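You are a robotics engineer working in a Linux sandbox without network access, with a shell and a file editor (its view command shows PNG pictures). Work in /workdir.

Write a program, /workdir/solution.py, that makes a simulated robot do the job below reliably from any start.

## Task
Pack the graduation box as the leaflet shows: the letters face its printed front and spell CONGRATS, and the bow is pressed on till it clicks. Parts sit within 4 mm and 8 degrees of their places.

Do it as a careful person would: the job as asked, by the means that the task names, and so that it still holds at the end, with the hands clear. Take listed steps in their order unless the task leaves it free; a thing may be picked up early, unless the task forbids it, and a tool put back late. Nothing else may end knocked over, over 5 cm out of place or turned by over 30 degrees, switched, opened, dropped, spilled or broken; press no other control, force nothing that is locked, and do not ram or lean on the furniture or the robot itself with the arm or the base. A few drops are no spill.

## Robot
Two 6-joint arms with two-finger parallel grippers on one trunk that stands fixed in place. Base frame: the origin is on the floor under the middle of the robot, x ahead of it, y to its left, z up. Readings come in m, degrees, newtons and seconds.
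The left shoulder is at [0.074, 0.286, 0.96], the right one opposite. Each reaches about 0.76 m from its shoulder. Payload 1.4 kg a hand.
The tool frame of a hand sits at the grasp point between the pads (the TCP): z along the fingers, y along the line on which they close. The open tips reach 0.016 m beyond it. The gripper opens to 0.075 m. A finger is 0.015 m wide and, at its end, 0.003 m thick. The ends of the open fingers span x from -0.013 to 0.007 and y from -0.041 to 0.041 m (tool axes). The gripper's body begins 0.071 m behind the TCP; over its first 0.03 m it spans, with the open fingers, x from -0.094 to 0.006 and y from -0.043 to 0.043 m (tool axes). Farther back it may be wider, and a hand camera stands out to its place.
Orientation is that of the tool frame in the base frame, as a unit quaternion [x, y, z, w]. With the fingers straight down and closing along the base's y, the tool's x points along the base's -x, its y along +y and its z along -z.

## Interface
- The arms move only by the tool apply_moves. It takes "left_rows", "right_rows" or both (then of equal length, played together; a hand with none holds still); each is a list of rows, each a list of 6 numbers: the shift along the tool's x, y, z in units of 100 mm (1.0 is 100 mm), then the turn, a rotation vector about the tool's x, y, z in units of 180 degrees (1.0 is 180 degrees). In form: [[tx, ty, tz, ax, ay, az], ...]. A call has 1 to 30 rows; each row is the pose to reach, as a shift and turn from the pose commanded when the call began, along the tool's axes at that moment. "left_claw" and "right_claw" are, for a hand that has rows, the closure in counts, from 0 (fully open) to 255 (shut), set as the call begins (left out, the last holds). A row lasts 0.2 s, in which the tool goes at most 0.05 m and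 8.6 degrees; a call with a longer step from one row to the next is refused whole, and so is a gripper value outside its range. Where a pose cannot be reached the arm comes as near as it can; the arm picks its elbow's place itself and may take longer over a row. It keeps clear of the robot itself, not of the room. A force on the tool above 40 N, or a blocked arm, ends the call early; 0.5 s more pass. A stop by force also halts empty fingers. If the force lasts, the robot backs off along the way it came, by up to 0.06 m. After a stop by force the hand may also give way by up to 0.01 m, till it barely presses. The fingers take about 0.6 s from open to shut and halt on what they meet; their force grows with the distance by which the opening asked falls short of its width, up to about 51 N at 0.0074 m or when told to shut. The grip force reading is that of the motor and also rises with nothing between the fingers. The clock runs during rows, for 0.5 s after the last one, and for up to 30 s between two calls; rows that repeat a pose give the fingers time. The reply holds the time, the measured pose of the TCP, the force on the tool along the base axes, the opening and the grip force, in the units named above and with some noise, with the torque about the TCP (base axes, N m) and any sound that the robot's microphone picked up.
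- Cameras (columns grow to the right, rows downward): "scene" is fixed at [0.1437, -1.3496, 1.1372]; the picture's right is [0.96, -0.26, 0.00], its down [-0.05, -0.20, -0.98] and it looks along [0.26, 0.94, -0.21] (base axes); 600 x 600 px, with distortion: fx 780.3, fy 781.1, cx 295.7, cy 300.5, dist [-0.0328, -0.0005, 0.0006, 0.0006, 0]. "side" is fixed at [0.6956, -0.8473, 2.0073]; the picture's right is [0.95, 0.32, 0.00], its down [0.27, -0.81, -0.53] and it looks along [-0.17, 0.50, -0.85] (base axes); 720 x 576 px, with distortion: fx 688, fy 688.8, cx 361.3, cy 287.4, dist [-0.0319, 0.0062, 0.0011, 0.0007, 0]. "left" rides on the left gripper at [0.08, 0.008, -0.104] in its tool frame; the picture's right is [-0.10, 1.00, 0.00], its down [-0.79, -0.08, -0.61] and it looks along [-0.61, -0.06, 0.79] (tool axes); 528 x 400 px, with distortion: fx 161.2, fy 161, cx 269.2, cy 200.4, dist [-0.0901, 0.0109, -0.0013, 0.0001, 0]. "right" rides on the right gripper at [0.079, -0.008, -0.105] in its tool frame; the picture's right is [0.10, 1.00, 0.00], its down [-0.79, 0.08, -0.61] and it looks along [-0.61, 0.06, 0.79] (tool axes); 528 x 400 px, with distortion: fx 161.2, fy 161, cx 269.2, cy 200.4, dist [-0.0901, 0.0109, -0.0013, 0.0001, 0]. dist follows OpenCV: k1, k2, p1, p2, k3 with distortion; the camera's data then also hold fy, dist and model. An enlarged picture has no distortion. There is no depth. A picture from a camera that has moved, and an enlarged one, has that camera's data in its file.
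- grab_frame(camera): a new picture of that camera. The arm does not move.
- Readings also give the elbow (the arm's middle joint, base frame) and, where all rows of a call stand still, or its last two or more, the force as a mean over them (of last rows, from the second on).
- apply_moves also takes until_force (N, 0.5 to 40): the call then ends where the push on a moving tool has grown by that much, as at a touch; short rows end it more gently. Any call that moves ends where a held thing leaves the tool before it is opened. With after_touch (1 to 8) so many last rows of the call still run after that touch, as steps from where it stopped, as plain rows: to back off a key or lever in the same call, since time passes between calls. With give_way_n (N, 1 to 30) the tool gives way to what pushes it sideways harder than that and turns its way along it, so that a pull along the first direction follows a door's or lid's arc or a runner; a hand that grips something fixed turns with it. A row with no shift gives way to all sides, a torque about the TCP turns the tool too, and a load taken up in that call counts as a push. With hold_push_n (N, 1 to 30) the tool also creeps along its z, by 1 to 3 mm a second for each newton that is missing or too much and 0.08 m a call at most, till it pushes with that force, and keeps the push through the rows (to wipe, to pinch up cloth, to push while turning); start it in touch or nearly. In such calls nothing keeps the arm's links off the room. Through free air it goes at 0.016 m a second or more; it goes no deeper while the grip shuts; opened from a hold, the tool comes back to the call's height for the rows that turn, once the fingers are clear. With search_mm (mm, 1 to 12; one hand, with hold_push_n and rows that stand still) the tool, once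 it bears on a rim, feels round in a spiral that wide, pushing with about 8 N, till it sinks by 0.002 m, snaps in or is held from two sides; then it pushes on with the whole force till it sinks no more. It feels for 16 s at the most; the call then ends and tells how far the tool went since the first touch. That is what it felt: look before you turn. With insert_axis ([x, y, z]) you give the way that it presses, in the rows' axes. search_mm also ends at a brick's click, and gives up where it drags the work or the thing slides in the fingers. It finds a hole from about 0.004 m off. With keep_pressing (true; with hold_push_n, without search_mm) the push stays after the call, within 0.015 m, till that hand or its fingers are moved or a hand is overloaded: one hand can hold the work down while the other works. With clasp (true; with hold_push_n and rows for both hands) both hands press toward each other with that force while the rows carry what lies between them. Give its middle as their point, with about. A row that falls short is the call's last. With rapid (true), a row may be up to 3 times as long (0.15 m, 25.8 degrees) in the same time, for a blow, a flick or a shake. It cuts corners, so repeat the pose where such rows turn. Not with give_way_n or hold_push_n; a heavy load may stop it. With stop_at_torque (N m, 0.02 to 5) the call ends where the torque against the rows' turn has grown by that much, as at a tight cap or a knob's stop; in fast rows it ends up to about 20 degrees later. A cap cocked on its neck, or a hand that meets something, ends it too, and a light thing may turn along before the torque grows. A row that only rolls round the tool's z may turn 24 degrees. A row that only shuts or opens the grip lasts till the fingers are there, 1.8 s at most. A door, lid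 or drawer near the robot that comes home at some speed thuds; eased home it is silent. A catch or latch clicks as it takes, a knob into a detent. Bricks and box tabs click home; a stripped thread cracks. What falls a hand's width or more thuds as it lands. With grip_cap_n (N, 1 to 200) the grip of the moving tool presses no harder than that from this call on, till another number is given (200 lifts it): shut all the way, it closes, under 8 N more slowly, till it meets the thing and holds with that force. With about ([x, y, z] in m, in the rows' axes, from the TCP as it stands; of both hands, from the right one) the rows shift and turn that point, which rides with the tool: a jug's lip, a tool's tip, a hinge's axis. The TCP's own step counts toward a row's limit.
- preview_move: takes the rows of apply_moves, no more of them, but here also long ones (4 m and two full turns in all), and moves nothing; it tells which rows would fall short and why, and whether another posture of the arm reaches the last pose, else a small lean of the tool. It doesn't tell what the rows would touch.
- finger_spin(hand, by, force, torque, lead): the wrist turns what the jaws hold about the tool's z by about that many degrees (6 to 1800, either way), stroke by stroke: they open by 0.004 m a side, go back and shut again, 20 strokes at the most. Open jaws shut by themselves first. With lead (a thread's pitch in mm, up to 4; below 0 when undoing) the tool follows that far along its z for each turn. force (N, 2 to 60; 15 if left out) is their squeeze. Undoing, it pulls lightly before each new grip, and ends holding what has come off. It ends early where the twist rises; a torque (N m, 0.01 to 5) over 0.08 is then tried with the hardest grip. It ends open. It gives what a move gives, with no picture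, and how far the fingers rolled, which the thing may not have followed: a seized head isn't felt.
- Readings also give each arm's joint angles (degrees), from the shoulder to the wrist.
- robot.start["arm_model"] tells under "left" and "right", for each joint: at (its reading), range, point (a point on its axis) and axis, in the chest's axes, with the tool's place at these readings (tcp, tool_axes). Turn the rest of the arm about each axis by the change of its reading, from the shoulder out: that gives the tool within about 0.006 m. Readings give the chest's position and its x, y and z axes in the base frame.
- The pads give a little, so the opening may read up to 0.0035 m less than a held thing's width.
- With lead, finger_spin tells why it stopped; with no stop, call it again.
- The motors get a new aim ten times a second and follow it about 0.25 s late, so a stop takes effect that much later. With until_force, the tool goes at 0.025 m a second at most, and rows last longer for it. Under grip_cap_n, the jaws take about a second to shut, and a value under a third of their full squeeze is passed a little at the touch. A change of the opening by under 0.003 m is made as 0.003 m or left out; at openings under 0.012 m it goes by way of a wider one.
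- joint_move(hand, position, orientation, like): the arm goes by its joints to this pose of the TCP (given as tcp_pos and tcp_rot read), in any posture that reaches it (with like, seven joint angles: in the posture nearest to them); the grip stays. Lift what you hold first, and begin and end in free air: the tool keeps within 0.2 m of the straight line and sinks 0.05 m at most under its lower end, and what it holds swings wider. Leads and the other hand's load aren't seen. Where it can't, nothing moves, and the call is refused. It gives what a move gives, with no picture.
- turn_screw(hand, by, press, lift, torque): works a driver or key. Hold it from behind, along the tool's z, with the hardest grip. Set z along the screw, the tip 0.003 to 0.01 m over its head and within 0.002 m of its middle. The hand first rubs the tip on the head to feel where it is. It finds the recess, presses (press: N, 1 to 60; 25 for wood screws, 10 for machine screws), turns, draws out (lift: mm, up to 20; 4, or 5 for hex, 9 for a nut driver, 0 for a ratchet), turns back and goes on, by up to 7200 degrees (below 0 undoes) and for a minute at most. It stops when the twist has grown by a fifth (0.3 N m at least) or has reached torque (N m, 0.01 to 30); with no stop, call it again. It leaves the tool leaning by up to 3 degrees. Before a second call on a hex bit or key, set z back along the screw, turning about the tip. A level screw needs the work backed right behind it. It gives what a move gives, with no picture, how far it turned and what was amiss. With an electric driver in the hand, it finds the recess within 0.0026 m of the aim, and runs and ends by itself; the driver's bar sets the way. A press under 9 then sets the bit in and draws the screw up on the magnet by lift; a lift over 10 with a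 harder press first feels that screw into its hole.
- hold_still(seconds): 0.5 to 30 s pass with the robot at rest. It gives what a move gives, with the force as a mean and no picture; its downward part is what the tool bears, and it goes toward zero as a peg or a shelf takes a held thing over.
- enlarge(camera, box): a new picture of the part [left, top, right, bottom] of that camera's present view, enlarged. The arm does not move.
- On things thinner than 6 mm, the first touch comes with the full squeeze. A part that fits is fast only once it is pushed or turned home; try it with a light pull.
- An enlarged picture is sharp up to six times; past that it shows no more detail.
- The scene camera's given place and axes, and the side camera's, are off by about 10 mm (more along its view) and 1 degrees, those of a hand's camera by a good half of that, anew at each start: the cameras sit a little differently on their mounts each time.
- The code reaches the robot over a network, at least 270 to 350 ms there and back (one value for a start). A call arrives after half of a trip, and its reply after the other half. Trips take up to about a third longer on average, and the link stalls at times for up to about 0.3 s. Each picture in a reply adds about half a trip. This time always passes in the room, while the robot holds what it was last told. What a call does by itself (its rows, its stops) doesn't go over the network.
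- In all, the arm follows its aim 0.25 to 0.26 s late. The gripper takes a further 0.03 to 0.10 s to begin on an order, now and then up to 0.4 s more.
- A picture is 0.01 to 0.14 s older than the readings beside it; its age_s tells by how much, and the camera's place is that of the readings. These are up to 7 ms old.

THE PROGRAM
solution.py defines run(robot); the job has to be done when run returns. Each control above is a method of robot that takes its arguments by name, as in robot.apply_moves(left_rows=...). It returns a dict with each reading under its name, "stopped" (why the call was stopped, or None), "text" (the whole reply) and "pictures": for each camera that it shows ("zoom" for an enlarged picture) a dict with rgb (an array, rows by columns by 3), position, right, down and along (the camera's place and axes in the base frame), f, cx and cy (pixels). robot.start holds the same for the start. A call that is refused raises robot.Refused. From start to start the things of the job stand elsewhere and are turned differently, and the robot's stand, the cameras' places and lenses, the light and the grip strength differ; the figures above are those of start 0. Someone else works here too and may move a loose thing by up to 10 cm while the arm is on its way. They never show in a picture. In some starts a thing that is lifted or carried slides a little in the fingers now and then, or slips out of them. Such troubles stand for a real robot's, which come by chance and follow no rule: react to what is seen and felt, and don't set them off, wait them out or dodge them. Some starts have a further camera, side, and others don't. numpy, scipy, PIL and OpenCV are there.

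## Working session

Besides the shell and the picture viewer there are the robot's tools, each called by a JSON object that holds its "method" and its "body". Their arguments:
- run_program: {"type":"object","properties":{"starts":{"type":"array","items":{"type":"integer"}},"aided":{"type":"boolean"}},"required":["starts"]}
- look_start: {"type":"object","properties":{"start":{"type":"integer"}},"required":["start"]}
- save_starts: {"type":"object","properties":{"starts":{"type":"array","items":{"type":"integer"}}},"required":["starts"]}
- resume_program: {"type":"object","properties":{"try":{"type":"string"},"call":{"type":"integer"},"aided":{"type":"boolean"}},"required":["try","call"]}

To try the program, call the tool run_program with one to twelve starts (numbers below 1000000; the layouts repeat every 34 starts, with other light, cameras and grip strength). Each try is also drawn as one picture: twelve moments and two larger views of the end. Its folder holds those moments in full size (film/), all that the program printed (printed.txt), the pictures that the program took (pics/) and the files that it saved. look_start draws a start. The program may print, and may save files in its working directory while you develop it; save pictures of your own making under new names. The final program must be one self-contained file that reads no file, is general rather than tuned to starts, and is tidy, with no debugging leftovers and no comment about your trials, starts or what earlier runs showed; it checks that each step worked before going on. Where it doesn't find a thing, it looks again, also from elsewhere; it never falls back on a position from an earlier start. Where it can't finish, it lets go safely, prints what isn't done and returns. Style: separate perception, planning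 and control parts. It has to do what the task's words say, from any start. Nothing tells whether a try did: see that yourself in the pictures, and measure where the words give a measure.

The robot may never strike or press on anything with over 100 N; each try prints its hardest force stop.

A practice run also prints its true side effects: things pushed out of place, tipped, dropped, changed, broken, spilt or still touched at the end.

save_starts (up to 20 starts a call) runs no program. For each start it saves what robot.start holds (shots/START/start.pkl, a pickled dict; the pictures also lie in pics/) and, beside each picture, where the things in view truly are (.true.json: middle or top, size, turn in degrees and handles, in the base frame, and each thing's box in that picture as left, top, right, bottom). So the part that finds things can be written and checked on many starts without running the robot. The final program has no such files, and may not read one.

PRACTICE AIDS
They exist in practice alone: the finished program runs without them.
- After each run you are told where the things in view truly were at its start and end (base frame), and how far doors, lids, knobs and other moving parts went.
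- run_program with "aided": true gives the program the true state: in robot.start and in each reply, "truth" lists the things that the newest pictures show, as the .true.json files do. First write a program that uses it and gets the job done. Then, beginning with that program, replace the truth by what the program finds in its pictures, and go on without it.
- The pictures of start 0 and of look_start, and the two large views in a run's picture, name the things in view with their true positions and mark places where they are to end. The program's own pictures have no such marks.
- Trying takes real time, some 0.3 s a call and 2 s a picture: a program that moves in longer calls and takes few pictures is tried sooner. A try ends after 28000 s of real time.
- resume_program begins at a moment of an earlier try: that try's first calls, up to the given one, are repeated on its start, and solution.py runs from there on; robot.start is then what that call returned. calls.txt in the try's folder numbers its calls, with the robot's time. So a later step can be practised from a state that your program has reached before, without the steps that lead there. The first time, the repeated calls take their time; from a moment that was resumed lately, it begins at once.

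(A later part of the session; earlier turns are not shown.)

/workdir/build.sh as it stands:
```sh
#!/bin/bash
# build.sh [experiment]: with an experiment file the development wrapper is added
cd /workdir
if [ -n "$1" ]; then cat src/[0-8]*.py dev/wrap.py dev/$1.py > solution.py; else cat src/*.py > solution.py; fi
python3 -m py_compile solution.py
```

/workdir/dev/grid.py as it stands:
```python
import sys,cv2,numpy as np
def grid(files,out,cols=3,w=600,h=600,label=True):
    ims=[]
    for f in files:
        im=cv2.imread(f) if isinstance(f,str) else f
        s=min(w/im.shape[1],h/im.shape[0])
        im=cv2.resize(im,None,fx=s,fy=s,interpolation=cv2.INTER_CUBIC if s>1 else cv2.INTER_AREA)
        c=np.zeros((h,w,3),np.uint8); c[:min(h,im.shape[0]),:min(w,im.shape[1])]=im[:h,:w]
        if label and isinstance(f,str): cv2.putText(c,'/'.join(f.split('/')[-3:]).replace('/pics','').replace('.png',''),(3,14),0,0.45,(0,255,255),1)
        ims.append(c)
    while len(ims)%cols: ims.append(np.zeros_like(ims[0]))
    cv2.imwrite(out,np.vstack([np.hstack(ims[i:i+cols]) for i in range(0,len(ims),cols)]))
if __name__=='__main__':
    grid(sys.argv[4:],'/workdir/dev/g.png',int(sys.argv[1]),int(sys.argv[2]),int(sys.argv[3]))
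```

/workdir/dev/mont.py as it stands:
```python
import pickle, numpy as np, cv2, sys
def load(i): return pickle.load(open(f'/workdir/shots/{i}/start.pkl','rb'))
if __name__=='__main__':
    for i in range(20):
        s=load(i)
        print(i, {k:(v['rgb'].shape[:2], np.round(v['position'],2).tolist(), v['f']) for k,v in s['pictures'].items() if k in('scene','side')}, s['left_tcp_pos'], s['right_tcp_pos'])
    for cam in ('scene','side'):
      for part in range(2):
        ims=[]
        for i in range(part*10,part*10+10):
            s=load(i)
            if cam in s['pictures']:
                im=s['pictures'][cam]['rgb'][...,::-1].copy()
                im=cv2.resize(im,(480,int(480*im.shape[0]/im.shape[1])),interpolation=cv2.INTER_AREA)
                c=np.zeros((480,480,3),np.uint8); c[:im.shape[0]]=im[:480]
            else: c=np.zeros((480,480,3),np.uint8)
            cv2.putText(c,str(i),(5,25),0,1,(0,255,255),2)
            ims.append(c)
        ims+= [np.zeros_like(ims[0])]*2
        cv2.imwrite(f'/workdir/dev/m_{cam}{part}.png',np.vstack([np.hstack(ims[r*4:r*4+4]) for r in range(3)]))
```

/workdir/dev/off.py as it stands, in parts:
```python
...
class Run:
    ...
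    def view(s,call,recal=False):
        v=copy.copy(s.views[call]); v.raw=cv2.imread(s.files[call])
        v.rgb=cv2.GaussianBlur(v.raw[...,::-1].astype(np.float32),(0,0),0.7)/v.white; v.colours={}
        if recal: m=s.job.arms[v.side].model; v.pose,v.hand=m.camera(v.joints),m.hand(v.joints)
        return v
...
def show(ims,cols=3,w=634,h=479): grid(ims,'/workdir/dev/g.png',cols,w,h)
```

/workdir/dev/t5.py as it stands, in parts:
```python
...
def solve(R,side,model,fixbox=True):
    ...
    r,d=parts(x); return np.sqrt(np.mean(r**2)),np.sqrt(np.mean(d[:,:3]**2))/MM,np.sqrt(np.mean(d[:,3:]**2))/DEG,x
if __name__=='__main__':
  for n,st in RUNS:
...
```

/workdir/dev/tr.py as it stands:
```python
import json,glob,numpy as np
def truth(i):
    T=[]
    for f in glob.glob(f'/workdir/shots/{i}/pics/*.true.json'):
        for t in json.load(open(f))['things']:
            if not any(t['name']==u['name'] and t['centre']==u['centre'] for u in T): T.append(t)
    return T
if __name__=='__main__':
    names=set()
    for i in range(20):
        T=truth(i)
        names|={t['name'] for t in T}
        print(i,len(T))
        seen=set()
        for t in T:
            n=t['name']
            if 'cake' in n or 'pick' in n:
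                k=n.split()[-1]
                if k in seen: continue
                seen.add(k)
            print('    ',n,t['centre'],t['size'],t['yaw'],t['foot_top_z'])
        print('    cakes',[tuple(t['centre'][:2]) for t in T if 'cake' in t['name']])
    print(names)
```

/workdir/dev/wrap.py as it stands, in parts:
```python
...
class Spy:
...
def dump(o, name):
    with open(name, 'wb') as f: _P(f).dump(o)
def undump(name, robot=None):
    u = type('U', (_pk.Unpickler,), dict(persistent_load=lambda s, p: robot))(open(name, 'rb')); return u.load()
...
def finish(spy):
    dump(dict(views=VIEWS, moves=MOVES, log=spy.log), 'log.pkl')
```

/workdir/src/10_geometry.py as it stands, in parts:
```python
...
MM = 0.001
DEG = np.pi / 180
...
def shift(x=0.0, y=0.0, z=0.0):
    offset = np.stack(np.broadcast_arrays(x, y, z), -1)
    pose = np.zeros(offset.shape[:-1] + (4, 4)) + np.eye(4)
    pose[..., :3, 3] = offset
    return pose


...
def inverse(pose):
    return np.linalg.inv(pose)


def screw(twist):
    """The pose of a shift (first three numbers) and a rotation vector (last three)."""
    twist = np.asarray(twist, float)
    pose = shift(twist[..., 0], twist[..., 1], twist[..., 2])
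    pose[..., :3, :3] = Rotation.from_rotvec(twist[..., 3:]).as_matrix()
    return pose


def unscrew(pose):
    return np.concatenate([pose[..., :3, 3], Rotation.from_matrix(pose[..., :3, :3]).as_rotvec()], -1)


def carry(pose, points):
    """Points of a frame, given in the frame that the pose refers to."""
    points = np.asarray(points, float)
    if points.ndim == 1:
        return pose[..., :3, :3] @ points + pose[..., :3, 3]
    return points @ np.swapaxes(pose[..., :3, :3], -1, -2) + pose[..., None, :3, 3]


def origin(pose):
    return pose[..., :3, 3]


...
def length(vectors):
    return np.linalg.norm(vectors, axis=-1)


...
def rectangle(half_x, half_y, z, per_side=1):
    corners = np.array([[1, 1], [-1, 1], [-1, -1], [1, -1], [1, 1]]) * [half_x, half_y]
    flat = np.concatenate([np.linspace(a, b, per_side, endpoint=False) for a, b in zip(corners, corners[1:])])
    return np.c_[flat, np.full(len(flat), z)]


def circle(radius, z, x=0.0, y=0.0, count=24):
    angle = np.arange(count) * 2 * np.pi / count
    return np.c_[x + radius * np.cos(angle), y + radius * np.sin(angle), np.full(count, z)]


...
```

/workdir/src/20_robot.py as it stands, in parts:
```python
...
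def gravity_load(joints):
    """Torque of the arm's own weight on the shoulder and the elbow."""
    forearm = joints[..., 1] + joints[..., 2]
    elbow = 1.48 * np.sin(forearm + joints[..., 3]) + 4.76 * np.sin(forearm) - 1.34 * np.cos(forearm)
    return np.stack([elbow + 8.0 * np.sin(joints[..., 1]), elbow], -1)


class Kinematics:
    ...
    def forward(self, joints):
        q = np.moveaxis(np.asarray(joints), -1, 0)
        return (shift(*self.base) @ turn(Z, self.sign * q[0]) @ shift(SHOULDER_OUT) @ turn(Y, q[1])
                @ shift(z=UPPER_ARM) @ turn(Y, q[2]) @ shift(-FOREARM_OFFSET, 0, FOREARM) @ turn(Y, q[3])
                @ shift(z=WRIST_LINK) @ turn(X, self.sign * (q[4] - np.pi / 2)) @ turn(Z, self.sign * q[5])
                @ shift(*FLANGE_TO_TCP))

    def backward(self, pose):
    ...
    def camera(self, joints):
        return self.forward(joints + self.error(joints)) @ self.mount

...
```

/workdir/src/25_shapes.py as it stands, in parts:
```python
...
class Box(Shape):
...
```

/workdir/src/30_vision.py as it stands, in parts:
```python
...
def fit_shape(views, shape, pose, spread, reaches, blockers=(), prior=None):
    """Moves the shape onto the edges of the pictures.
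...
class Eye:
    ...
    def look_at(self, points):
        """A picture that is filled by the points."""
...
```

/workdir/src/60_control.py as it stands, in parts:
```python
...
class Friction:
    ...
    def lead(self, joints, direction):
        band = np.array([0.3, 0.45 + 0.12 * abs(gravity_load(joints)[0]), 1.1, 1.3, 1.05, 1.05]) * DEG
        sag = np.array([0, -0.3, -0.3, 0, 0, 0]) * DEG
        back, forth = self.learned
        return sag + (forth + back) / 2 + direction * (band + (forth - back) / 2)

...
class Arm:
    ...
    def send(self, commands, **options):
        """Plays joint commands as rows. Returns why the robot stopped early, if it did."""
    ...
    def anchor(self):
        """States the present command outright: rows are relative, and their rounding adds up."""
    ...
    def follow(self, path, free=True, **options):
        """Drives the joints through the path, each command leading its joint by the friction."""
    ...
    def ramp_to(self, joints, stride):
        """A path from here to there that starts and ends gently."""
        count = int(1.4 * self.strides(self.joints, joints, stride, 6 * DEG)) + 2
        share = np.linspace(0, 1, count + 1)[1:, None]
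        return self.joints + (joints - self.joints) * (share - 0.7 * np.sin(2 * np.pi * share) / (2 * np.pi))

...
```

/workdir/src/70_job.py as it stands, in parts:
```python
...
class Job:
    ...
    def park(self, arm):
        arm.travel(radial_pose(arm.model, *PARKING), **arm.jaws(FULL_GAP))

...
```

```bash
cd /workdir/dev; cat > t8.py <<'EOF'
from off import *
import pickle
np.set_printoptions(precision=2,suppress=True,linewidth=170)
out=pickle.load(open('sweep.pkl','rb'))
def fl(q,k): e=np.zeros_like(q); e[:,1:3]=k*gravity_load(q); return e
for st,(D,B,M) in out.items():
    R=Run(18,st); m=R.job.arms['right'].model; mv=[k for k in R.moves if k['side']=='right']
    q=np.array([d['q'] for d in D]); H=np.array([d['H'] for d in D]); S=[]
    for d in D:
        call=R.job.extra[d['k']].call; s=np.zeros(6)
        for k in mv:
            if k['call']<call: s=np.clip(s+(k['q']-k['q0'])/(0.15*DEG),-1,1)
        S.append(s)
    S=np.array(S); N=m.forward(q); p=origin(N)-origin(N).mean(0)
    # rotation only
    pr=np.r_[[1*DEG]*3,[1*DEG]*3,[5*DEG]*6,[.2*DEG]*2,[.5*DEG]*6]
    def pred(x): return shift(*m.base)@screw(np.r_[0,0,0,x[3:6]])@shift(*-m.base)@m.forward(q+x[6:12]+fl(q,x[12:14])+x[14:20]*S)@screw(np.r_[0,0,0,x[:3]])
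    def res(x): return unscrew(H@inverse(pred(x)))[:,3:]/DEG
    x=least_squares(lambda x:np.r_[res(x).ravel()/.1,x/pr],np.zeros(len(pr)),x_scale=pr).x
    print(st,'rot rms',res(x).std(0),x/DEG)
    d=(origin(H)-origin(pred(x)))/MM; d0=(origin(H)-origin(N))/MM; e=(origin(pred(x))-origin(N))/MM
    print(' raw err mean',d0.mean(0),'std',d0.std(0),'| model err mean',e.mean(0),e.std(0),'| rest',d.mean(0),d.std(0))
    one=np.ones((len(q),1)); Z3=N[:,:3,2]; RR=N[:,:3,:3].reshape(-1,9)
    for name,F in (('p',p),('z',Z3),('p,z',np.c_[p,Z3]),('R',RR),('p,R',np.c_[p,RR]),('q',q),('q,R',np.c_[q,RR]),('e',e),('p,p2',np.c_[p,p**2,p*np.roll(p,1,1)]),('p,p2,R',np.c_[p,p**2,p*np.roll(p,1,1),RR]),('S',S)):
        F=np.c_[one,F]; w=np.linalg.lstsq(F,d,rcond=None)[0]; print('   ',name,(d-F@w).std(0))
    o=np.argsort(-length(d-np.median(d,0)))[:10]
    for i in o: print('     ',D[i]['k'],np.round(q[i]/DEG),np.round(origin(N[i])*1e3),np.round(d[i]-np.median(d,0),1),np.round(d0[i],1),np.round(length(d0[i]),1))
EOF
python3 t8.py
```

```text
15 rot rms [0.13 0.22 0.13] [ 0.02  0.15  0.02  0.41 -0.71  0.02  0.41 -2.49 -2.49 -2.49  2.7   0.56  0.09  0.1  -0.16 -0.09 -0.04 -0.08 -0.16 -0.08]
 raw err mean [-8.34 11.92 14.26] std [6.94 6.3  7.11] | model err mean [16.43  5.29 33.05] [4.69 4.6  5.88] | rest [-24.77   6.63 -18.79] [6.92 3.42 4.15]
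    p [5.2  2.18 2.92]
    z [6.35 2.67 3.5 ]
    p,z [4.2  1.37 1.96]
    R [5.87 2.54 3.3 ]
    p,R [3.92 1.13 1.84]
    q [3.5  1.44 1.47]
    q,R [3.36 1.32 1.4 ]
    e [6.17 2.81 3.62]
    p,p2 [4.61 2.12 2.68]
    p,p2,R [2.92 0.87 1.34]
    S [6.39 3.12 3.75]
      64 [ 20.  43.  38.  71.  89. -60.] [ 567. -150. 1030.] [25.3 -0.5 -9.1] [ 9.4  6.9 10.5] 15.7
      65 [ 17.  56.  39.  66.  75. -55.] [ 578. -137.  908.] [ 20.6  -4.8 -11.8] [13.1  4.8  5.4] 15.0
      25 [ 46.  62.  29.  73. 114.  32.] [464.  46. 903.] [ 19.4   0.  -12.9] [ 7.8 17.6  3.7] 19.7
      68 [ 8. 49. 45. 76. 66. 38.] [ 512. -144.  956.] [20.2 -5.9 -7.7] [10.8  1.2 -2.7] 11.2
      26 [ 33.  53.  37.  70. 107.   2.] [516. -59. 942.] [18.2  1.  -9.8] [ 6.8 14.5  5.8] 17.0
      63 [ 37.  45.  47.  57. 114. -37.] [ 542.  -54. 1002.] [11.4  3.  -6.1] [-6.4 14.1 14.6] 21.3
      60 [ 59.   8. 143.  -8. 121. -31.] [315. -77. 852.] [-10.7  -6.    4.9] [-20.8  17.9  20.6] 34.3
      69 [ 8. 48. 64. 56. 49. 71.] [523. -96. 929.] [ 9.4 -6.7 -5.9] [-0.2  2.5 -0.7] 2.6
      55 [ -3.   7. 140.  11.  52.  25.] [ 337. -197.  856.] [-10.1  -4.2   6.1] [-7.8 -0.9  7. ] 10.5
      56 [ 22.  -1. 146.  -5.  97.  34.] [ 370. -173.  853.] [-8.6 -4.2  6.2] [-7.9  7.2 22.2] 24.7
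17 rot rms [0.12 0.23 0.14] [ 0.07  0.13 -0.11 -0.13 -0.67  0.01  0.33  1.4   1.4   1.4   1.76 -2.81  0.06  0.22 -0.17 -0.09 -0.02 -0.08 -0.11 -0.07]
 raw err mean [  4.3   -7.74 -10.93] std [5.64 6.55 5.31] | model err mean [-11.9   -9.96 -25.57] [4.2 5.8 5.1] | rest [16.2   2.21 14.64] [5.41 1.94 2.83]
    p [4.37 1.35 1.91]
    z [4.97 1.79 2.4 ]
    p,z [3.94 1.1  1.42]
    R [4.78 1.62 2.24]
    p,R [3.6  0.91 1.33]
    q [3.05 1.03 1.51]
    q,R [2.86 0.89 1.39]
    e [4.98 1.71 2.76]
    p,p2 [4.02 1.05 1.43]
    p,p2,R [2.75 0.7  1.05]
    S [5.18 1.78 2.41]
      76 [ 46.  63.  28.  73. 114.  32.] [464.  48. 904.] [-18.2  -1.9   0.6] [-11.6 -14.3  -7.9] 20.0
      42 [ 20.  43.  36.  72.  89. -60.] [ 567. -150. 1033.] [-16.7  -0.2  -2.4] [ -7.   -2.  -13.9] 15.7
      77 [ 49.  64.  30.  50. 124.  81.] [524. 142. 921.] [-15.6  -2.6   1.1] [ -7.6 -15.9 -20.4] 26.9
      39 [ 33.  53.  36.  71. 107.   2.] [514. -61. 947.] [-14.7  -0.7  -0.6] [ -8.  -11.2  -9.1] 16.5
      43 [ 17.  55.  40.  65.  75. -55.] [ 578. -137.  908.] [-14.    1.8   1.2] [-11.4  -2.7  -9.8] 15.3
      37 [ 1. 64. 36. 66. 55. 48.] [ 584. -167.  895.] [-13.2   1.7   0.9] [-13.8   2.8 -12.3] 18.7
      36 [ 8. 49. 45. 76. 66. 38.] [ 511. -146.  955.] [-11.3   0.    1. ] [-8.8 -4.  -7.3] 12.1
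      83 [ 57. -20. 155.   1. 122. 104.] [275. -59. 914.] [  4.4   1.9 -10.3] [ 12.7 -16.5 -22.3] 30.6
      80 [ 52.  15. 130.  20. 129. -73.] [ 357. -139.  876.] [ 4.8  5.2 -8.8] [11.7 -8.1 -3.4] 14.6
      68 [-18.  10. 132.  40.  49.  75.] [ 336. -241.  890.] [ 7.8  0.4 -7. ] [ 3.   7.9 -5.1] 9.9
```

```bash
cd /workdir/dev; cat > t9.py <<'EOF'
from off import *
import pickle
np.set_printoptions(precision=1,suppress=True,linewidth=170)
out=pickle.load(open('sweep.pkl','rb'))
def fl(q,k): e=np.zeros_like(q); e[:,1:3]=k*gravity_load(q); return e
def load(st):
    D,B,M=out[st]; R=Run(18,st); m=R.job.arms['right'].model; mv=[k for k in R.moves if k['side']=='right']
    q=np.array([d['q'] for d in D]); H=np.array([d['H'] for d in D]); S=[]
    for d in D:
        call=R.job.extra[d['k']].call; s=np.zeros(6)
        for k in mv:
            if k['call']<call: s=np.clip(s+(k['q']-k['q0'])/(0.15*DEG),-1,1)
        S.append(s)
    return m,q,H,np.array(S)
def plot(panels,w=470,h=300):
    ims=[]
    for title,x,Ys in panels:
        im=np.full((h,w,3),255,np.uint8); lo,hi=min(map(np.min,Ys)),max(map(np.max,Ys))
        f=lambda a,b:(int(30+(a-x.min())/np.ptp(x)*(w-50)),int(h-20-(b-lo)/(hi-lo)*(h-45)))
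        cv2.line(im,f(x.min(),0),f(x.max(),0),(180,180,180))
        for y,c in zip(Ys,[(0,0,255),(0,160,0),(255,0,0)]):
            for a,b in zip(x,y): cv2.circle(im,f(a,b),2,c,-1)
        cv2.putText(im,'%s x[%.3g,%.3g] y[%.3g,%.3g]'%(title,x.min(),x.max(),lo,hi),(5,14),0,.42,(0,0,0)); ims.append(im)
    return ims
if __name__=='__main__':
  P=[]
  for st,dl in ((15,[.4,0,0,-7.47,2.7,.56]),(17,[.33,0,0,5.6,1.76,-2.8])):
    m,q,H,S=load(st); qq=q+np.array(dl)*DEG-S*np.array([.16,.09,.04,.08,.14,.08])*DEG; N=m.forward(qq)
    d=(origin(H)-origin(N))/MM; dq=(m.backward(H)-qq)/DEG
    P+=[('%d rest xyz vs q3'%st,q[:,2]/DEG,list(d.T)),('rest vs q1',q[:,0]/DEG,list(d.T)),('dq123 vs q3',q[:,2]/DEG,list(dq[:,:3].T)),('dq123 vs q1',q[:,0]/DEG,list(dq[:,:3].T))]
  show(plot(P),4,470,300)
EOF
python3 t9.py
```

```text
(no output)
```

View /workdir/dev/g.png

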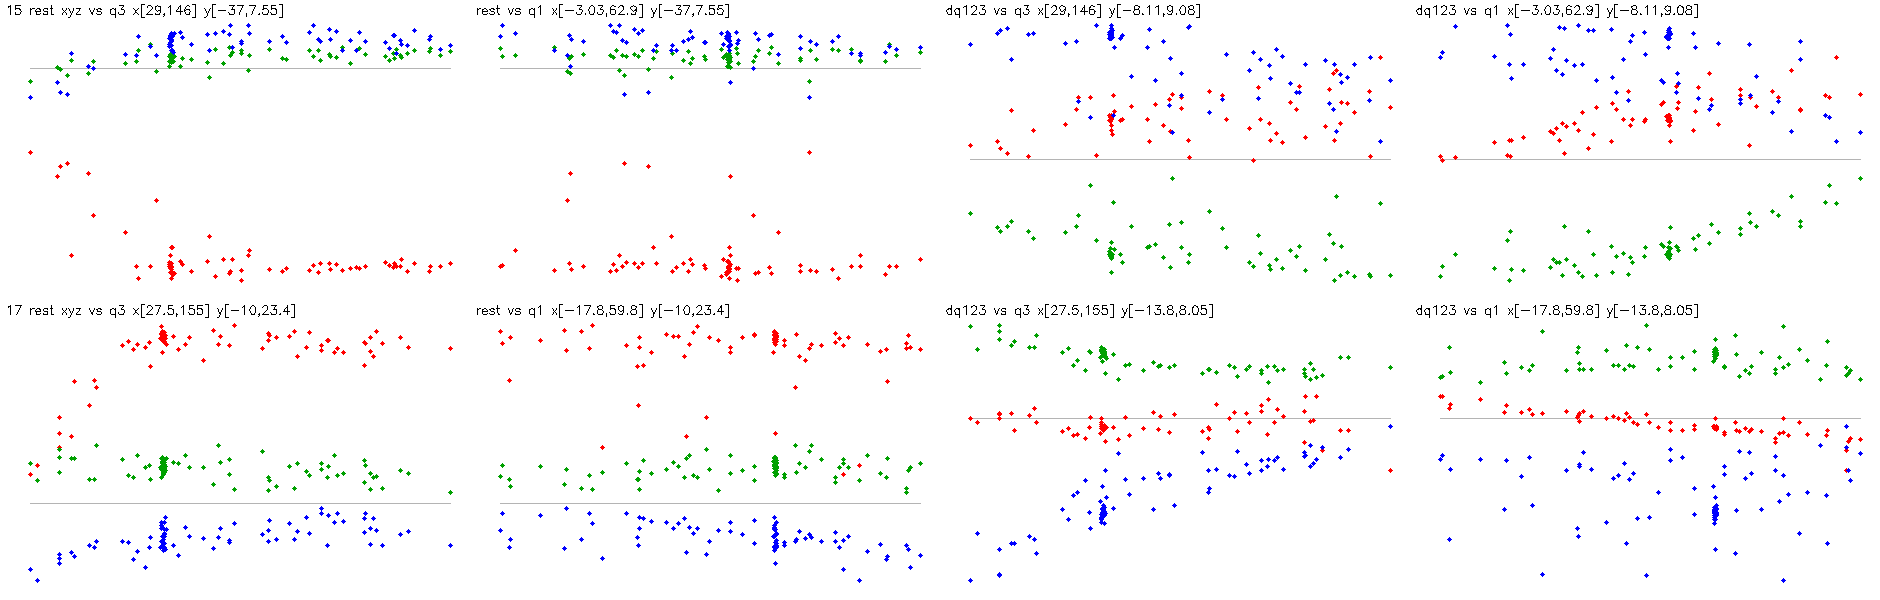

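```bash
cd /workdir/dev; cat > t10.py <<'EOF'
from t9 import *
np.set_printoptions(precision=2,suppress=True,linewidth=170)
def jac(m,q):
    T=m.forward(q); U=m.forward(q[:,None]+1e-5*np.eye(6)); W=U[...,:3,:3]@np.swapaxes(T[:,None,:3,:3],-1,-2)
    return np.swapaxes(np.concatenate([origin(U)-origin(T)[:,None],np.stack([W[...,2,1],W[...,0,2],W[...,1,0]],-1)],-1),1,2)/1e-5
P=[]
for st in (15,17):
    m,q,H,S=load(st)
    for at in ('read','off','true','exact'):
      for nrm in (np.inf,2):
        pr=np.r_[[.01]*3,[1*DEG]*3,[.1]*3,[.3*DEG]*3,[5*DEG]*6,[.2*DEG]*2,[.5*DEG]*6,.1]
        def pred(x):
            e=x[12:18]+fl(q,x[18:20])+x[20:26]*S; cap=(.15 if nrm>3 else .2)+x[26]; c=0*q
            for it in range(6 if at=='true' else 1):
                if at=='exact': d=m.backward(shift(*x[6:9])@m.forward(q+e))-q-e
                else: d=np.linalg.solve(jac(m,q if at=='read' else q+e+c),np.r_[x[6:9],0,0,0][:,None]+0*q[:,:,None])[...,0]
                c=d*np.minimum(1,cap/(np.linalg.norm(d,nrm,axis=1)+1e-9))[:,None]
            return shift(*m.base)@screw(np.r_[0,0,0,x[9:12]])@shift(*-m.base)@m.forward(q+e+c)@screw(x[:6])
        def res(x): return unscrew(H@inverse(pred(x)))[:,3:]/DEG,(origin(H)-origin(pred(x)))/MM
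        x0=np.zeros(len(pr)); x0[6]=-.03 if st==15 else .02; x0[15]=(-7.5 if st==15 else 5.6)*DEG
        x=least_squares(lambda x:np.r_[res(x)[0].ravel()/.1,res(x)[1].ravel()/.5,x/pr],x0,x_scale=pr,max_nfev=30).x; r,d=res(x)
        print(st,at,nrm,d.std(0),r.std(0),'c',x[6:9]/MM,'off',x[12:20]/DEG,'cap',round((.15 if nrm>3 else .2)+x[26],3))
        if nrm>3: P.append(('%d %s'%(st,at),q[:,2]/DEG,list(d.T)))
    print('tool',x[:6]/([MM]*3+[DEG]*3),'base',x[9:12]/DEG,'back',x[20:26]/DEG)
show(plot(P),4,470,300)
EOF
python3 t10.py
```

```text
15 read inf [0.91 0.65 1.34] [0.13 0.24 0.13] c [-32.88   3.95   7.05] off [ 0.32  0.76 -0.11 -7.17  2.65  0.5   0.05  0.03] cap 0.16
15 read 2 [0.9  0.66 1.35] [0.13 0.24 0.12] c [-33.38   3.78   7.42] off [ 0.31  0.87 -0.28 -7.17  2.64  0.49  0.04  0.05] cap 0.212
15 off inf [1.   0.67 1.49] [0.14 0.25 0.12] c [-33.55   4.46   6.49] off [ 0.28  0.53 -0.13 -7.1   2.41  0.56  0.05 -0.01] cap 0.165
15 off 2 [0.99 0.66 1.49] [0.14 0.25 0.12] c [-34.12   4.3    6.8 ] off [ 0.26  0.65 -0.33 -7.07  2.39  0.54  0.05  0.01] cap 0.218
15 true inf [0.91 0.93 1.6 ] [0.13 0.22 0.14] c [-32.9    1.48   3.54] off [ 0.41  0.12 -0.12 -6.98  2.75  0.47  0.08  0.04] cap 0.152
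15 true 2 [0.99 0.96 1.63] [0.13 0.23 0.14] c [-33.38   1.25   3.88] off [ 0.41  0.24 -0.24 -7.    2.75  0.47  0.07  0.05] cap 0.202
15 exact inf [0.97 0.86 1.68] [0.13 0.23 0.13] c [-34.3    2.96   5.67] off [ 0.27  0.5  -0.29 -7.07  2.57  0.46  0.06  0.03] cap 0.16
15 exact 2 [1.07 0.88 1.7 ] [0.13 0.24 0.13] c [-34.64   2.82   6.03] off [ 0.26  0.6  -0.41 -7.1   2.56  0.44  0.06  0.04] cap 0.212
tool [-0.39  0.14 -0.52  0.06  0.13  0.02] base [ 0.39 -0.73  0.  ] back [-0.13 -0.06 -0.04 -0.09 -0.18 -0.09]
17 read inf [0.86 0.76 1.29] [0.14 0.25 0.15] c [21.75  2.93 -1.  ] off [ 0.53  0.34  0.1   4.37  1.77 -2.64  0.06  0.14] cap 0.151
17 read 2 [0.86 0.76 1.29] [0.14 0.25 0.15] c [21.78  2.97 -1.08] off [ 0.53  0.33  0.11  4.38  1.77 -2.64  0.06  0.13] cap 0.187
17 off inf [0.86 0.75 1.34] [0.12 0.24 0.15] c [21.25  3.2  -1.56] off [ 0.5   0.19  0.05  4.44  1.68 -2.63  0.06  0.11] cap 0.147
17 off 2 [0.86 0.75 1.34] [0.12 0.24 0.15] c [21.28  3.24 -1.64] off [ 0.5   0.18  0.06  4.45  1.68 -2.65  0.06  0.11] cap 0.182
17 true inf [0.86 0.9  1.23] [0.12 0.24 0.16] c [20.42  1.61 -1.22] off [ 0.53  0.09 -0.2   4.46  1.73 -2.59  0.06  0.18] cap 0.156
17 true 2 [0.85 0.89 1.24] [0.12 0.24 0.16] c [20.44  1.64 -1.28] off [ 0.53  0.08 -0.18  4.46  1.73 -2.6   0.07  0.18] cap 0.194
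17 exact inf [1.13 0.84 1.3 ] [0.12 0.24 0.16] c [20.93  2.24 -1.48] off [ 0.56  0.16 -0.02  4.42  1.74 -2.6   0.06  0.14] cap 0.15
17 exact 2 [1.14 0.85 1.3 ] [0.12 0.24 0.16] c [20.95  2.28 -1.56] off [ 0.56  0.15 -0.01  4.43  1.74 -2.6   0.06  0.14] cap 0.186
tool [-0.8  -0.02 -0.76  0.07  0.15 -0.1 ] base [-0.21 -0.7   0.  ] back [-0.21 -0.13 -0.   -0.07 -0.12 -0.07]
```

```bash
cd /workdir; cat > dev/x3.py <<'EOF'
def run(robot):
    spy = Spy(robot)
    try:
        old = undump('/workdir/runs/017_start%d/job.pkl' % (17 if robot.start['left_tcp_pos'] == START17 else 0), spy)
        job = Job(spy); job.calibration = c = old.calibration
        for a in job.arms.values(): job.park(a)
        side = 'right'; arm = job.arms[side]; eye = job.eyes[side]; arm.model = m = old.arms[side].model
        q0 = np.array([33, 33, 68, 55, 90, 0]) * DEG; job.extra = []
        for j in range(6):
            arm.follow(arm.ramp_to(q0 - np.eye(6)[j] * 4 * DEG, .035)); arm.anchor()
            base = arm.joints + arm.friction.lead(arm.joints, 0); base[j] = q0[j]
            amp = (0.9, 2.6, 2.1, 2.4, 2.1, 2.1)[j]
            for a in amp * np.r_[1, np.linspace(.7, -1, 9), np.linspace(-.7, 1, 9), 0]:
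                arm.send([base + np.eye(6)[j] * a * DEG] * 3); v = eye.look_at(carry(c.box, rectangle(0.17, 0.11, 0))); v.j = j; v.cmd = arm.command; job.extra.append(v)
        job.park(arm); dump(job, 'job.pkl')
    finally: finish(spy)
EOF
python3 -c "
import sys; sys.path.insert(0,'dev')
from mont import load
print('START17 =',load(17)['left_tcp_pos'])" >> dev/x3.py; ./build.sh x3
```

```text
(no output)
```

{"method": "run_program", "body": {"starts": [17,0]}}

```text
start 17: the program ran to its end; ended at 284 s after 255 calls; force stops 0; side effects: none; picture: runs/019_start17/film.png
truly, at the start (base frame, m): graduation gift box middle [0.606, 0.0, 0.745], turned -78.0 degrees; card insert middle [0.67, -0.336, 0.75], turned -82.0 degrees; chocolate bite cake middle [0.421, 0.213, 0.752], turned -79.0 degrees; lemon bite cake middle [0.413, 0.357, 0.752], turned -120.0 degrees; red velvet bite cake middle [0.529, 0.298, 0.752], turned 166.0 degrees; lemon bite cake middle [0.734, 0.064, 0.752], turned 4.0 degrees; lemon bite cake middle [0.395, 0.456, 0.752], turned -94.0 degrees; red velvet bite cake middle [0.499, 0.179, 0.752], turned -145.0 degrees; lemon bite cake middle [0.41, 0.142, 0.752], turned -155.0 degrees; chocolate bite cake middle [0.485, 0.514, 0.752], turned 112.0 degrees; red letter pick middle [0.495, -0.308, 0.764], turned -67.0 degrees; orange letter pick middle [0.561, -0.333, 0.764], turned -67.0 degrees; yellow letter pick middle [0.457, -0.218, 0.764], turned -67.0 degrees; green letter pick middle [0.523, -0.243, 0.764], turned -67.0 degrees; teal letter pick middle [0.514, -0.353, 0.764], turned -67.0 degrees; blue letter pick middle [0.503, -0.198, 0.764], turned -67.0 degrees
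truly, at the end (base frame, m): graduation gift box middle [0.606, 0.0, 0.745], turned -78.0 degrees; card insert middle [0.67, -0.336, 0.75], turned -82.0 degrees; chocolate bite cake middle [0.421, 0.213, 0.752], turned -79.0 degrees; lemon bite cake middle [0.413, 0.357, 0.752], turned -120.0 degrees; red velvet bite cake middle [0.529, 0.298, 0.752], turned 166.0 degrees; lemon bite cake middle [0.734, 0.064, 0.752], turned 4.0 degrees; lemon bite cake middle [0.395, 0.456, 0.752], turned -94.0 degrees; red velvet bite cake middle [0.499, 0.179, 0.752], turned -145.0 degrees; lemon bite cake middle [0.41, 0.142, 0.752], turned -155.0 degrees; chocolate bite cake middle [0.485, 0.514, 0.752], turned 112.0 degrees; red letter pick middle [0.495, -0.308, 0.764], turned -67.0 degrees; orange letter pick middle [0.561, -0.333, 0.764], turned -67.0 degrees; yellow letter pick middle [0.457, -0.218, 0.764], turned -67.0 degrees; green letter pick middle [0.523, -0.243, 0.764], turned -67.0 degrees; teal letter pick middle [0.514, -0.353, 0.764], turned -67.0 degrees; blue letter pick middle [0.503, -0.198, 0.764], turned -67.0 degrees

start 0: the program ran to its end; ended at 270 s after 255 calls; force stops 0; side effects: none; picture: runs/019_start0/film.png
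truly, at the start (base frame, m): graduation gift box middle [0.523, -0.017, 0.749], turned -85.0 degrees; card insert middle [0.718, -0.397, 0.754], turned 85.0 degrees; chocolate bite cake middle [0.323, 0.253, 0.757], turned 151.0 degrees; lemon bite cake middle [0.353, 0.413, 0.757], turned -170.0 degrees; red velvet bite cake middle [0.346, 0.071, 0.757], turned 27.0 degrees; lemon bite cake middle [0.671, 0.026, 0.757], turned -50.0 degrees; lemon bite cake middle [0.667, 0.211, 0.757], turned -75.0 degrees; red velvet bite cake middle [0.466, 0.184, 0.757], turned 36.0 degrees; lemon bite cake middle [0.391, -0.103, 0.757], turned 171.0 degrees; chocolate bite cake middle [0.386, 0.16, 0.757], turned 86.0 degrees; red letter pick middle [0.439, -0.376, 0.768], turned -81.0 degrees; orange letter pick middle [0.5, -0.418, 0.768], turned -81.0 degrees; yellow letter pick middle [0.423, -0.274, 0.768], turned -81.0 degrees; green letter pick middle [0.484, -0.316, 0.768], turned -81.0 degrees; teal letter pick middle [0.447, -0.427, 0.768], turned -81.0 degrees; blue letter pick middle [0.475, -0.266, 0.768], turned -81.0 degrees
truly, at the end (base frame, m): graduation gift box middle [0.523, -0.017, 0.749], turned -85.0 degrees; card insert middle [0.718, -0.397, 0.754], turned 85.0 degrees; chocolate bite cake middle [0.323, 0.253, 0.757], turned 151.0 degrees; lemon bite cake middle [0.353, 0.413, 0.757], turned -170.0 degrees; red velvet bite cake middle [0.346, 0.071, 0.757], turned 27.0 degrees; lemon bite cake middle [0.671, 0.026, 0.757], turned -50.0 degrees; lemon bite cake middle [0.667, 0.211, 0.757], turned -75.0 degrees; red velvet bite cake middle [0.466, 0.184, 0.757], turned 36.0 degrees; lemon bite cake middle [0.391, -0.103, 0.757], turned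 171.0 degrees; chocolate bite cake middle [0.386, 0.16, 0.757], turned 86.0 degrees; red letter pick middle [0.439, -0.376, 0.768], turned -81.0 degrees; orange letter pick middle [0.5, -0.418, 0.768], turned -81.0 degrees; yellow letter pick middle [0.423, -0.274, 0.768], turned -81.0 degrees; green letter pick middle [0.484, -0.316, 0.768], turned -81.0 degrees; teal letter pick middle [0.447, -0.427, 0.768], turned -81.0 degrees; blue letter pick middle [0.475, -0.266, 0.768], turned -81.0 degrees
```

```bash
cd /workdir/dev; cat > t11.py <<'EOF'
from t9 import *
np.set_printoptions(precision=2,suppress=True,linewidth=200)
for st in (17,0):
    R=Run(19,st); c=R.job.calibration; m=R.job.arms['right'].model
    for j in range(6):
        V=[R.view(v.call) for v in R.job.extra if v.j==j]; cm=np.array([v.cmd for v in R.job.extra if v.j==j]); q=np.array([v.joints for v in V]); T=[]
        for v in V:
            f=fit_shape([v],Box(c.scale),c.box,[.03]*3+[5*DEG]*3,np.array([20,14,9,5,3,2,1,1])*MM); T.append((f.pose,f.information))
        # apparent motion of the box -> hidden motion of joint j
        P0,W=T[0]; e=np.eye(6)[j]*1e-4; J=unscrew(inverse(P0)@m.camera(q[0])@inverse(m.camera(q[0]+e))@P0)/1e-4
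        hid=np.array([J@W@unscrew(inverse(P0)@P)/(J@W@J) for P,_ in T])
        print(st,'J%d'%(j+1)); print('  cmd-q',(cm[:,j]-q[:,j])/DEG); print('  read ',(q[:,j]-q[0,j])/DEG); print('  hid  ',hid/DEG)
EOF
python3 t11.py
```

```text
17 J1
  cmd-q [-0.09 -0.28 -0.41 -0.51 -0.43 -0.45 -0.55 -0.46 -0.56 -0.51 -0.27 -0.11  0.07  0.08  0.23  0.32  0.51  0.57  0.52 -0.05]
  read  [ 0.   -0.08 -0.14 -0.23 -0.51 -0.67 -0.77 -1.05 -1.14 -1.38 -1.35 -1.32 -1.3  -1.13 -1.09 -0.99 -0.98 -0.85 -0.61 -0.94]
  hid   [ 0.    0.06  0.11  0.12  0.11  0.09  0.1   0.1   0.09  0.09  0.06  0.04 -0.   -0.15 -0.2  -0.28 -0.32 -0.32 -0.35 -0.04]
17 J2
  cmd-q [ 1.3   0.51 -0.07 -0.62 -1.09 -1.63 -1.79 -1.98 -2.18 -2.43 -1.61 -1.09 -0.51  0.02  0.53  1.08  1.54  1.68  1.83 -0.67]
  read  [ 0.    0.01  0.03  0.03 -0.05 -0.06 -0.45 -0.82 -1.18 -1.47 -1.51 -1.49 -1.51 -1.48 -1.45 -1.44 -1.35 -0.94 -0.53 -0.64]
  hid   [-0.    0.03  0.06  0.1   0.16  0.21  0.23  0.25  0.21  0.27  0.22  0.18  0.1   0.06  0.04 -0.02 -0.03 -0.08 -0.05  0.09]
17 J3
  cmd-q [ 0.13 -0.54 -0.98 -1.12 -1.13 -1.44 -1.3  -0.08 -0.48 -0.46  0.21  0.49  0.82  0.77  1.03  0.47  0.47  0.31  0.7  -1.17]
  read  [ 0.    0.04  0.04 -0.27 -0.71 -0.84 -1.43 -3.09 -3.14 -3.61 -3.64 -3.49 -3.37 -2.87 -2.68 -1.67 -1.23 -0.62 -0.57 -0.8 ]
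  hid   [ 0.    0.    0.01  0.02 -0.    0.03  0.02 -0.05 -0.03 -0.01 -0.   -0.05 -0.06 -0.04 -0.04  0.01  0.02  0.02 -0.01 -0.  ]
17 J4
  cmd-q [ 1.38  0.62  0.12 -0.39 -0.89 -1.3  -1.4  -1.58 -1.27 -1.08 -0.38  0.12  0.61  0.87  1.16  0.94  1.37  1.23  1.38 -0.94]
  read  [ 0.    0.04  0.03  0.03  0.02 -0.09 -0.5  -0.82 -1.65 -2.34 -2.33 -2.31 -2.3  -2.04 -1.82 -1.1  -1.01 -0.36  0.   -0.09]
  hid   [ 0.   -0.01 -0.    0.04  0.06  0.08  0.08  0.04  0.08  0.07  0.04 -0.   -0.01 -0.06 -0.02 -0.03 -0.02 -0.01 -0.    0.07]
17 J5
  cmd-q [ 1.    0.41 -0.05 -0.38 -0.66 -1.13 -1.01 -0.86 -0.73 -0.53  0.02  0.35  0.71  1.14  1.1   1.14  1.17  1.1   1.14 -0.72]
  read  [ 0.   -0.04 -0.03 -0.15 -0.32 -0.29 -0.85 -1.45 -2.03 -2.67 -2.6  -2.48 -2.39 -2.38 -1.89 -1.49 -1.07 -0.55 -0.15 -0.39]
  hid   [ 0.    0.11  0.23  0.24  0.31  0.46  0.37  0.34  0.34  0.19  0.17  0.13  0.05 -0.1   0.01 -0.06 -0.02 -0.02 -0.02  0.31]
17 J6
  cmd-q [ 0.96  0.34 -0.05 -0.45 -0.58 -0.68 -0.81 -0.68 -0.78 -0.71 -0.17  0.23  0.68  0.75  0.83  0.75  0.83  0.73  0.85 -0.81]
  read  [ 0.   -0.02 -0.07 -0.12 -0.43 -0.78 -1.1  -1.67 -2.02 -2.54 -2.44 -2.4  -2.4  -2.03 -1.66 -1.13 -0.77 -0.22  0.11 -0.34]
  hid   [ 0.   -0.04  0.02  0.08  0.13  0.02  0.01 -0.05 -0.    0.02  0.01  0.03  0.02  0.1   0.22  0.1   0.11  0.1   0.11  0.05]
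0 J1
  cmd-q [-0.11 -0.38 -0.45 -0.42 -0.43 -0.61 -0.51 -0.41 -0.41 -0.58 -0.35 -0.18 -0.11 -0.05  0.15  0.3   0.32  0.23  0.31 -0.25]
  read  [ 0.   -0.   -0.12 -0.34 -0.52 -0.54 -0.83 -1.12 -1.31 -1.33 -1.29 -1.27 -1.15 -1.02 -1.02 -0.99 -0.82 -0.53 -0.42 -0.76]
  hid   [-0.    0.08  0.08  0.09  0.04  0.13  0.13  0.06  0.06  0.12  0.09  0.01 -0.12 -0.19 -0.26 -0.29 -0.31 -0.25 -0.3   0.08]
0 J2
  cmd-q [ 0.77  0.16 -0.37 -0.96 -1.47 -2.02 -2.56 -2.06 -2.4  -2.44 -1.69 -1.12 -0.57 -0.08  0.42  0.93  1.46  1.26  1.02 -1.36]
  read  [ 0.   -0.17 -0.19 -0.15 -0.19 -0.2  -0.21 -1.27 -1.47 -1.99 -1.96 -1.98 -1.97 -1.9  -1.86 -1.81 -1.79 -1.04 -0.25 -0.47]
  hid   [-0.   -0.01  0.05  0.14  0.16  0.21  0.24  0.21  0.24  0.22  0.18  0.12  0.05  0.04  0.01  0.04 -0.02 -0.04 -0.04  0.1 ]
0 J3
  cmd-q [ 1.52  0.86  0.43  0.02 -0.51 -0.88 -1.21 -0.8  -0.61 -1.04 -0.47  0.01  0.48  0.72  0.66  1.02  0.53  0.93  0.56 -1.22]
  read  [ 0.    0.03  0.02 -0.02  0.06 -0.02 -0.13 -0.99 -1.62 -1.63 -1.58 -1.61 -1.64 -1.43 -0.93 -0.83  0.1   0.14  0.96  0.64]
  hid   [ 0.   -0.01  0.01  0.05  0.01  0.07  0.01  0.05  0.05  0.07  0.04  0.05  0.04  0.    0.02  0.01  0.02 -0.01 -0.01  0.03]
0 J4
  cmd-q [ 1.99  0.73  0.22 -0.24 -0.68 -0.87 -1.02 -1.03 -1.21 -1.19 -0.43  0.08  0.54  1.04  1.39  1.4   1.08  0.96  1.16 -0.99]
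  read  [ 0.    0.54  0.53  0.49  0.42  0.1  -0.26 -0.76 -1.09 -1.62 -1.66 -1.67 -1.61 -1.6  -1.44 -0.94 -0.11  0.52  0.83  0.58]
  hid   [-0.    0.04  0.05  0.05  0.06  0.12  0.11  0.11  0.08  0.1   0.11  0.07  0.07  0.02  0.05  0.03  0.05  0.02  0.    0.1 ]
0 J5
  cmd-q [ 0.88  0.33 -0.06 -0.44 -0.79 -1.07 -1.25 -0.94 -1.25 -0.99 -0.42 -0.03  0.35  0.69  0.98  0.95  1.34  1.3   1.25 -0.63]
  read  [ 0.   -0.09 -0.14 -0.21 -0.3  -0.46 -0.73 -1.5  -1.62 -2.34 -2.27 -2.21 -2.15 -2.05 -1.89 -1.42 -1.35 -0.87 -0.38 -0.59]
  hid   [ 0.    0.05  0.15  0.28  0.24  0.33  0.32  0.23  0.32  0.31  0.25  0.11  0.03 -0.05  0.01 -0.05 -0.13 -0.17 -0.15  0.18]
0 J6
  cmd-q [ 0.77  0.16 -0.21 -0.62 -0.69 -0.89 -1.1  -0.78 -0.93 -0.99 -0.36  0.03  0.42  0.63  1.06  0.9   0.83  0.95  0.94 -0.85]
  read  [ 0.   -0.02 -0.09 -0.13 -0.51 -0.75 -0.99 -1.75 -2.05 -2.44 -2.44 -2.38 -2.32 -2.08 -2.07 -1.47 -0.95 -0.63 -0.17 -0.48]
  hid   [-0.    0.06  0.23  0.24  0.36  0.22  0.29  0.31  0.31  0.22  0.22  0.21  0.15  0.12  0.19  0.18  0.17  0.22  0.11  0.41]
```

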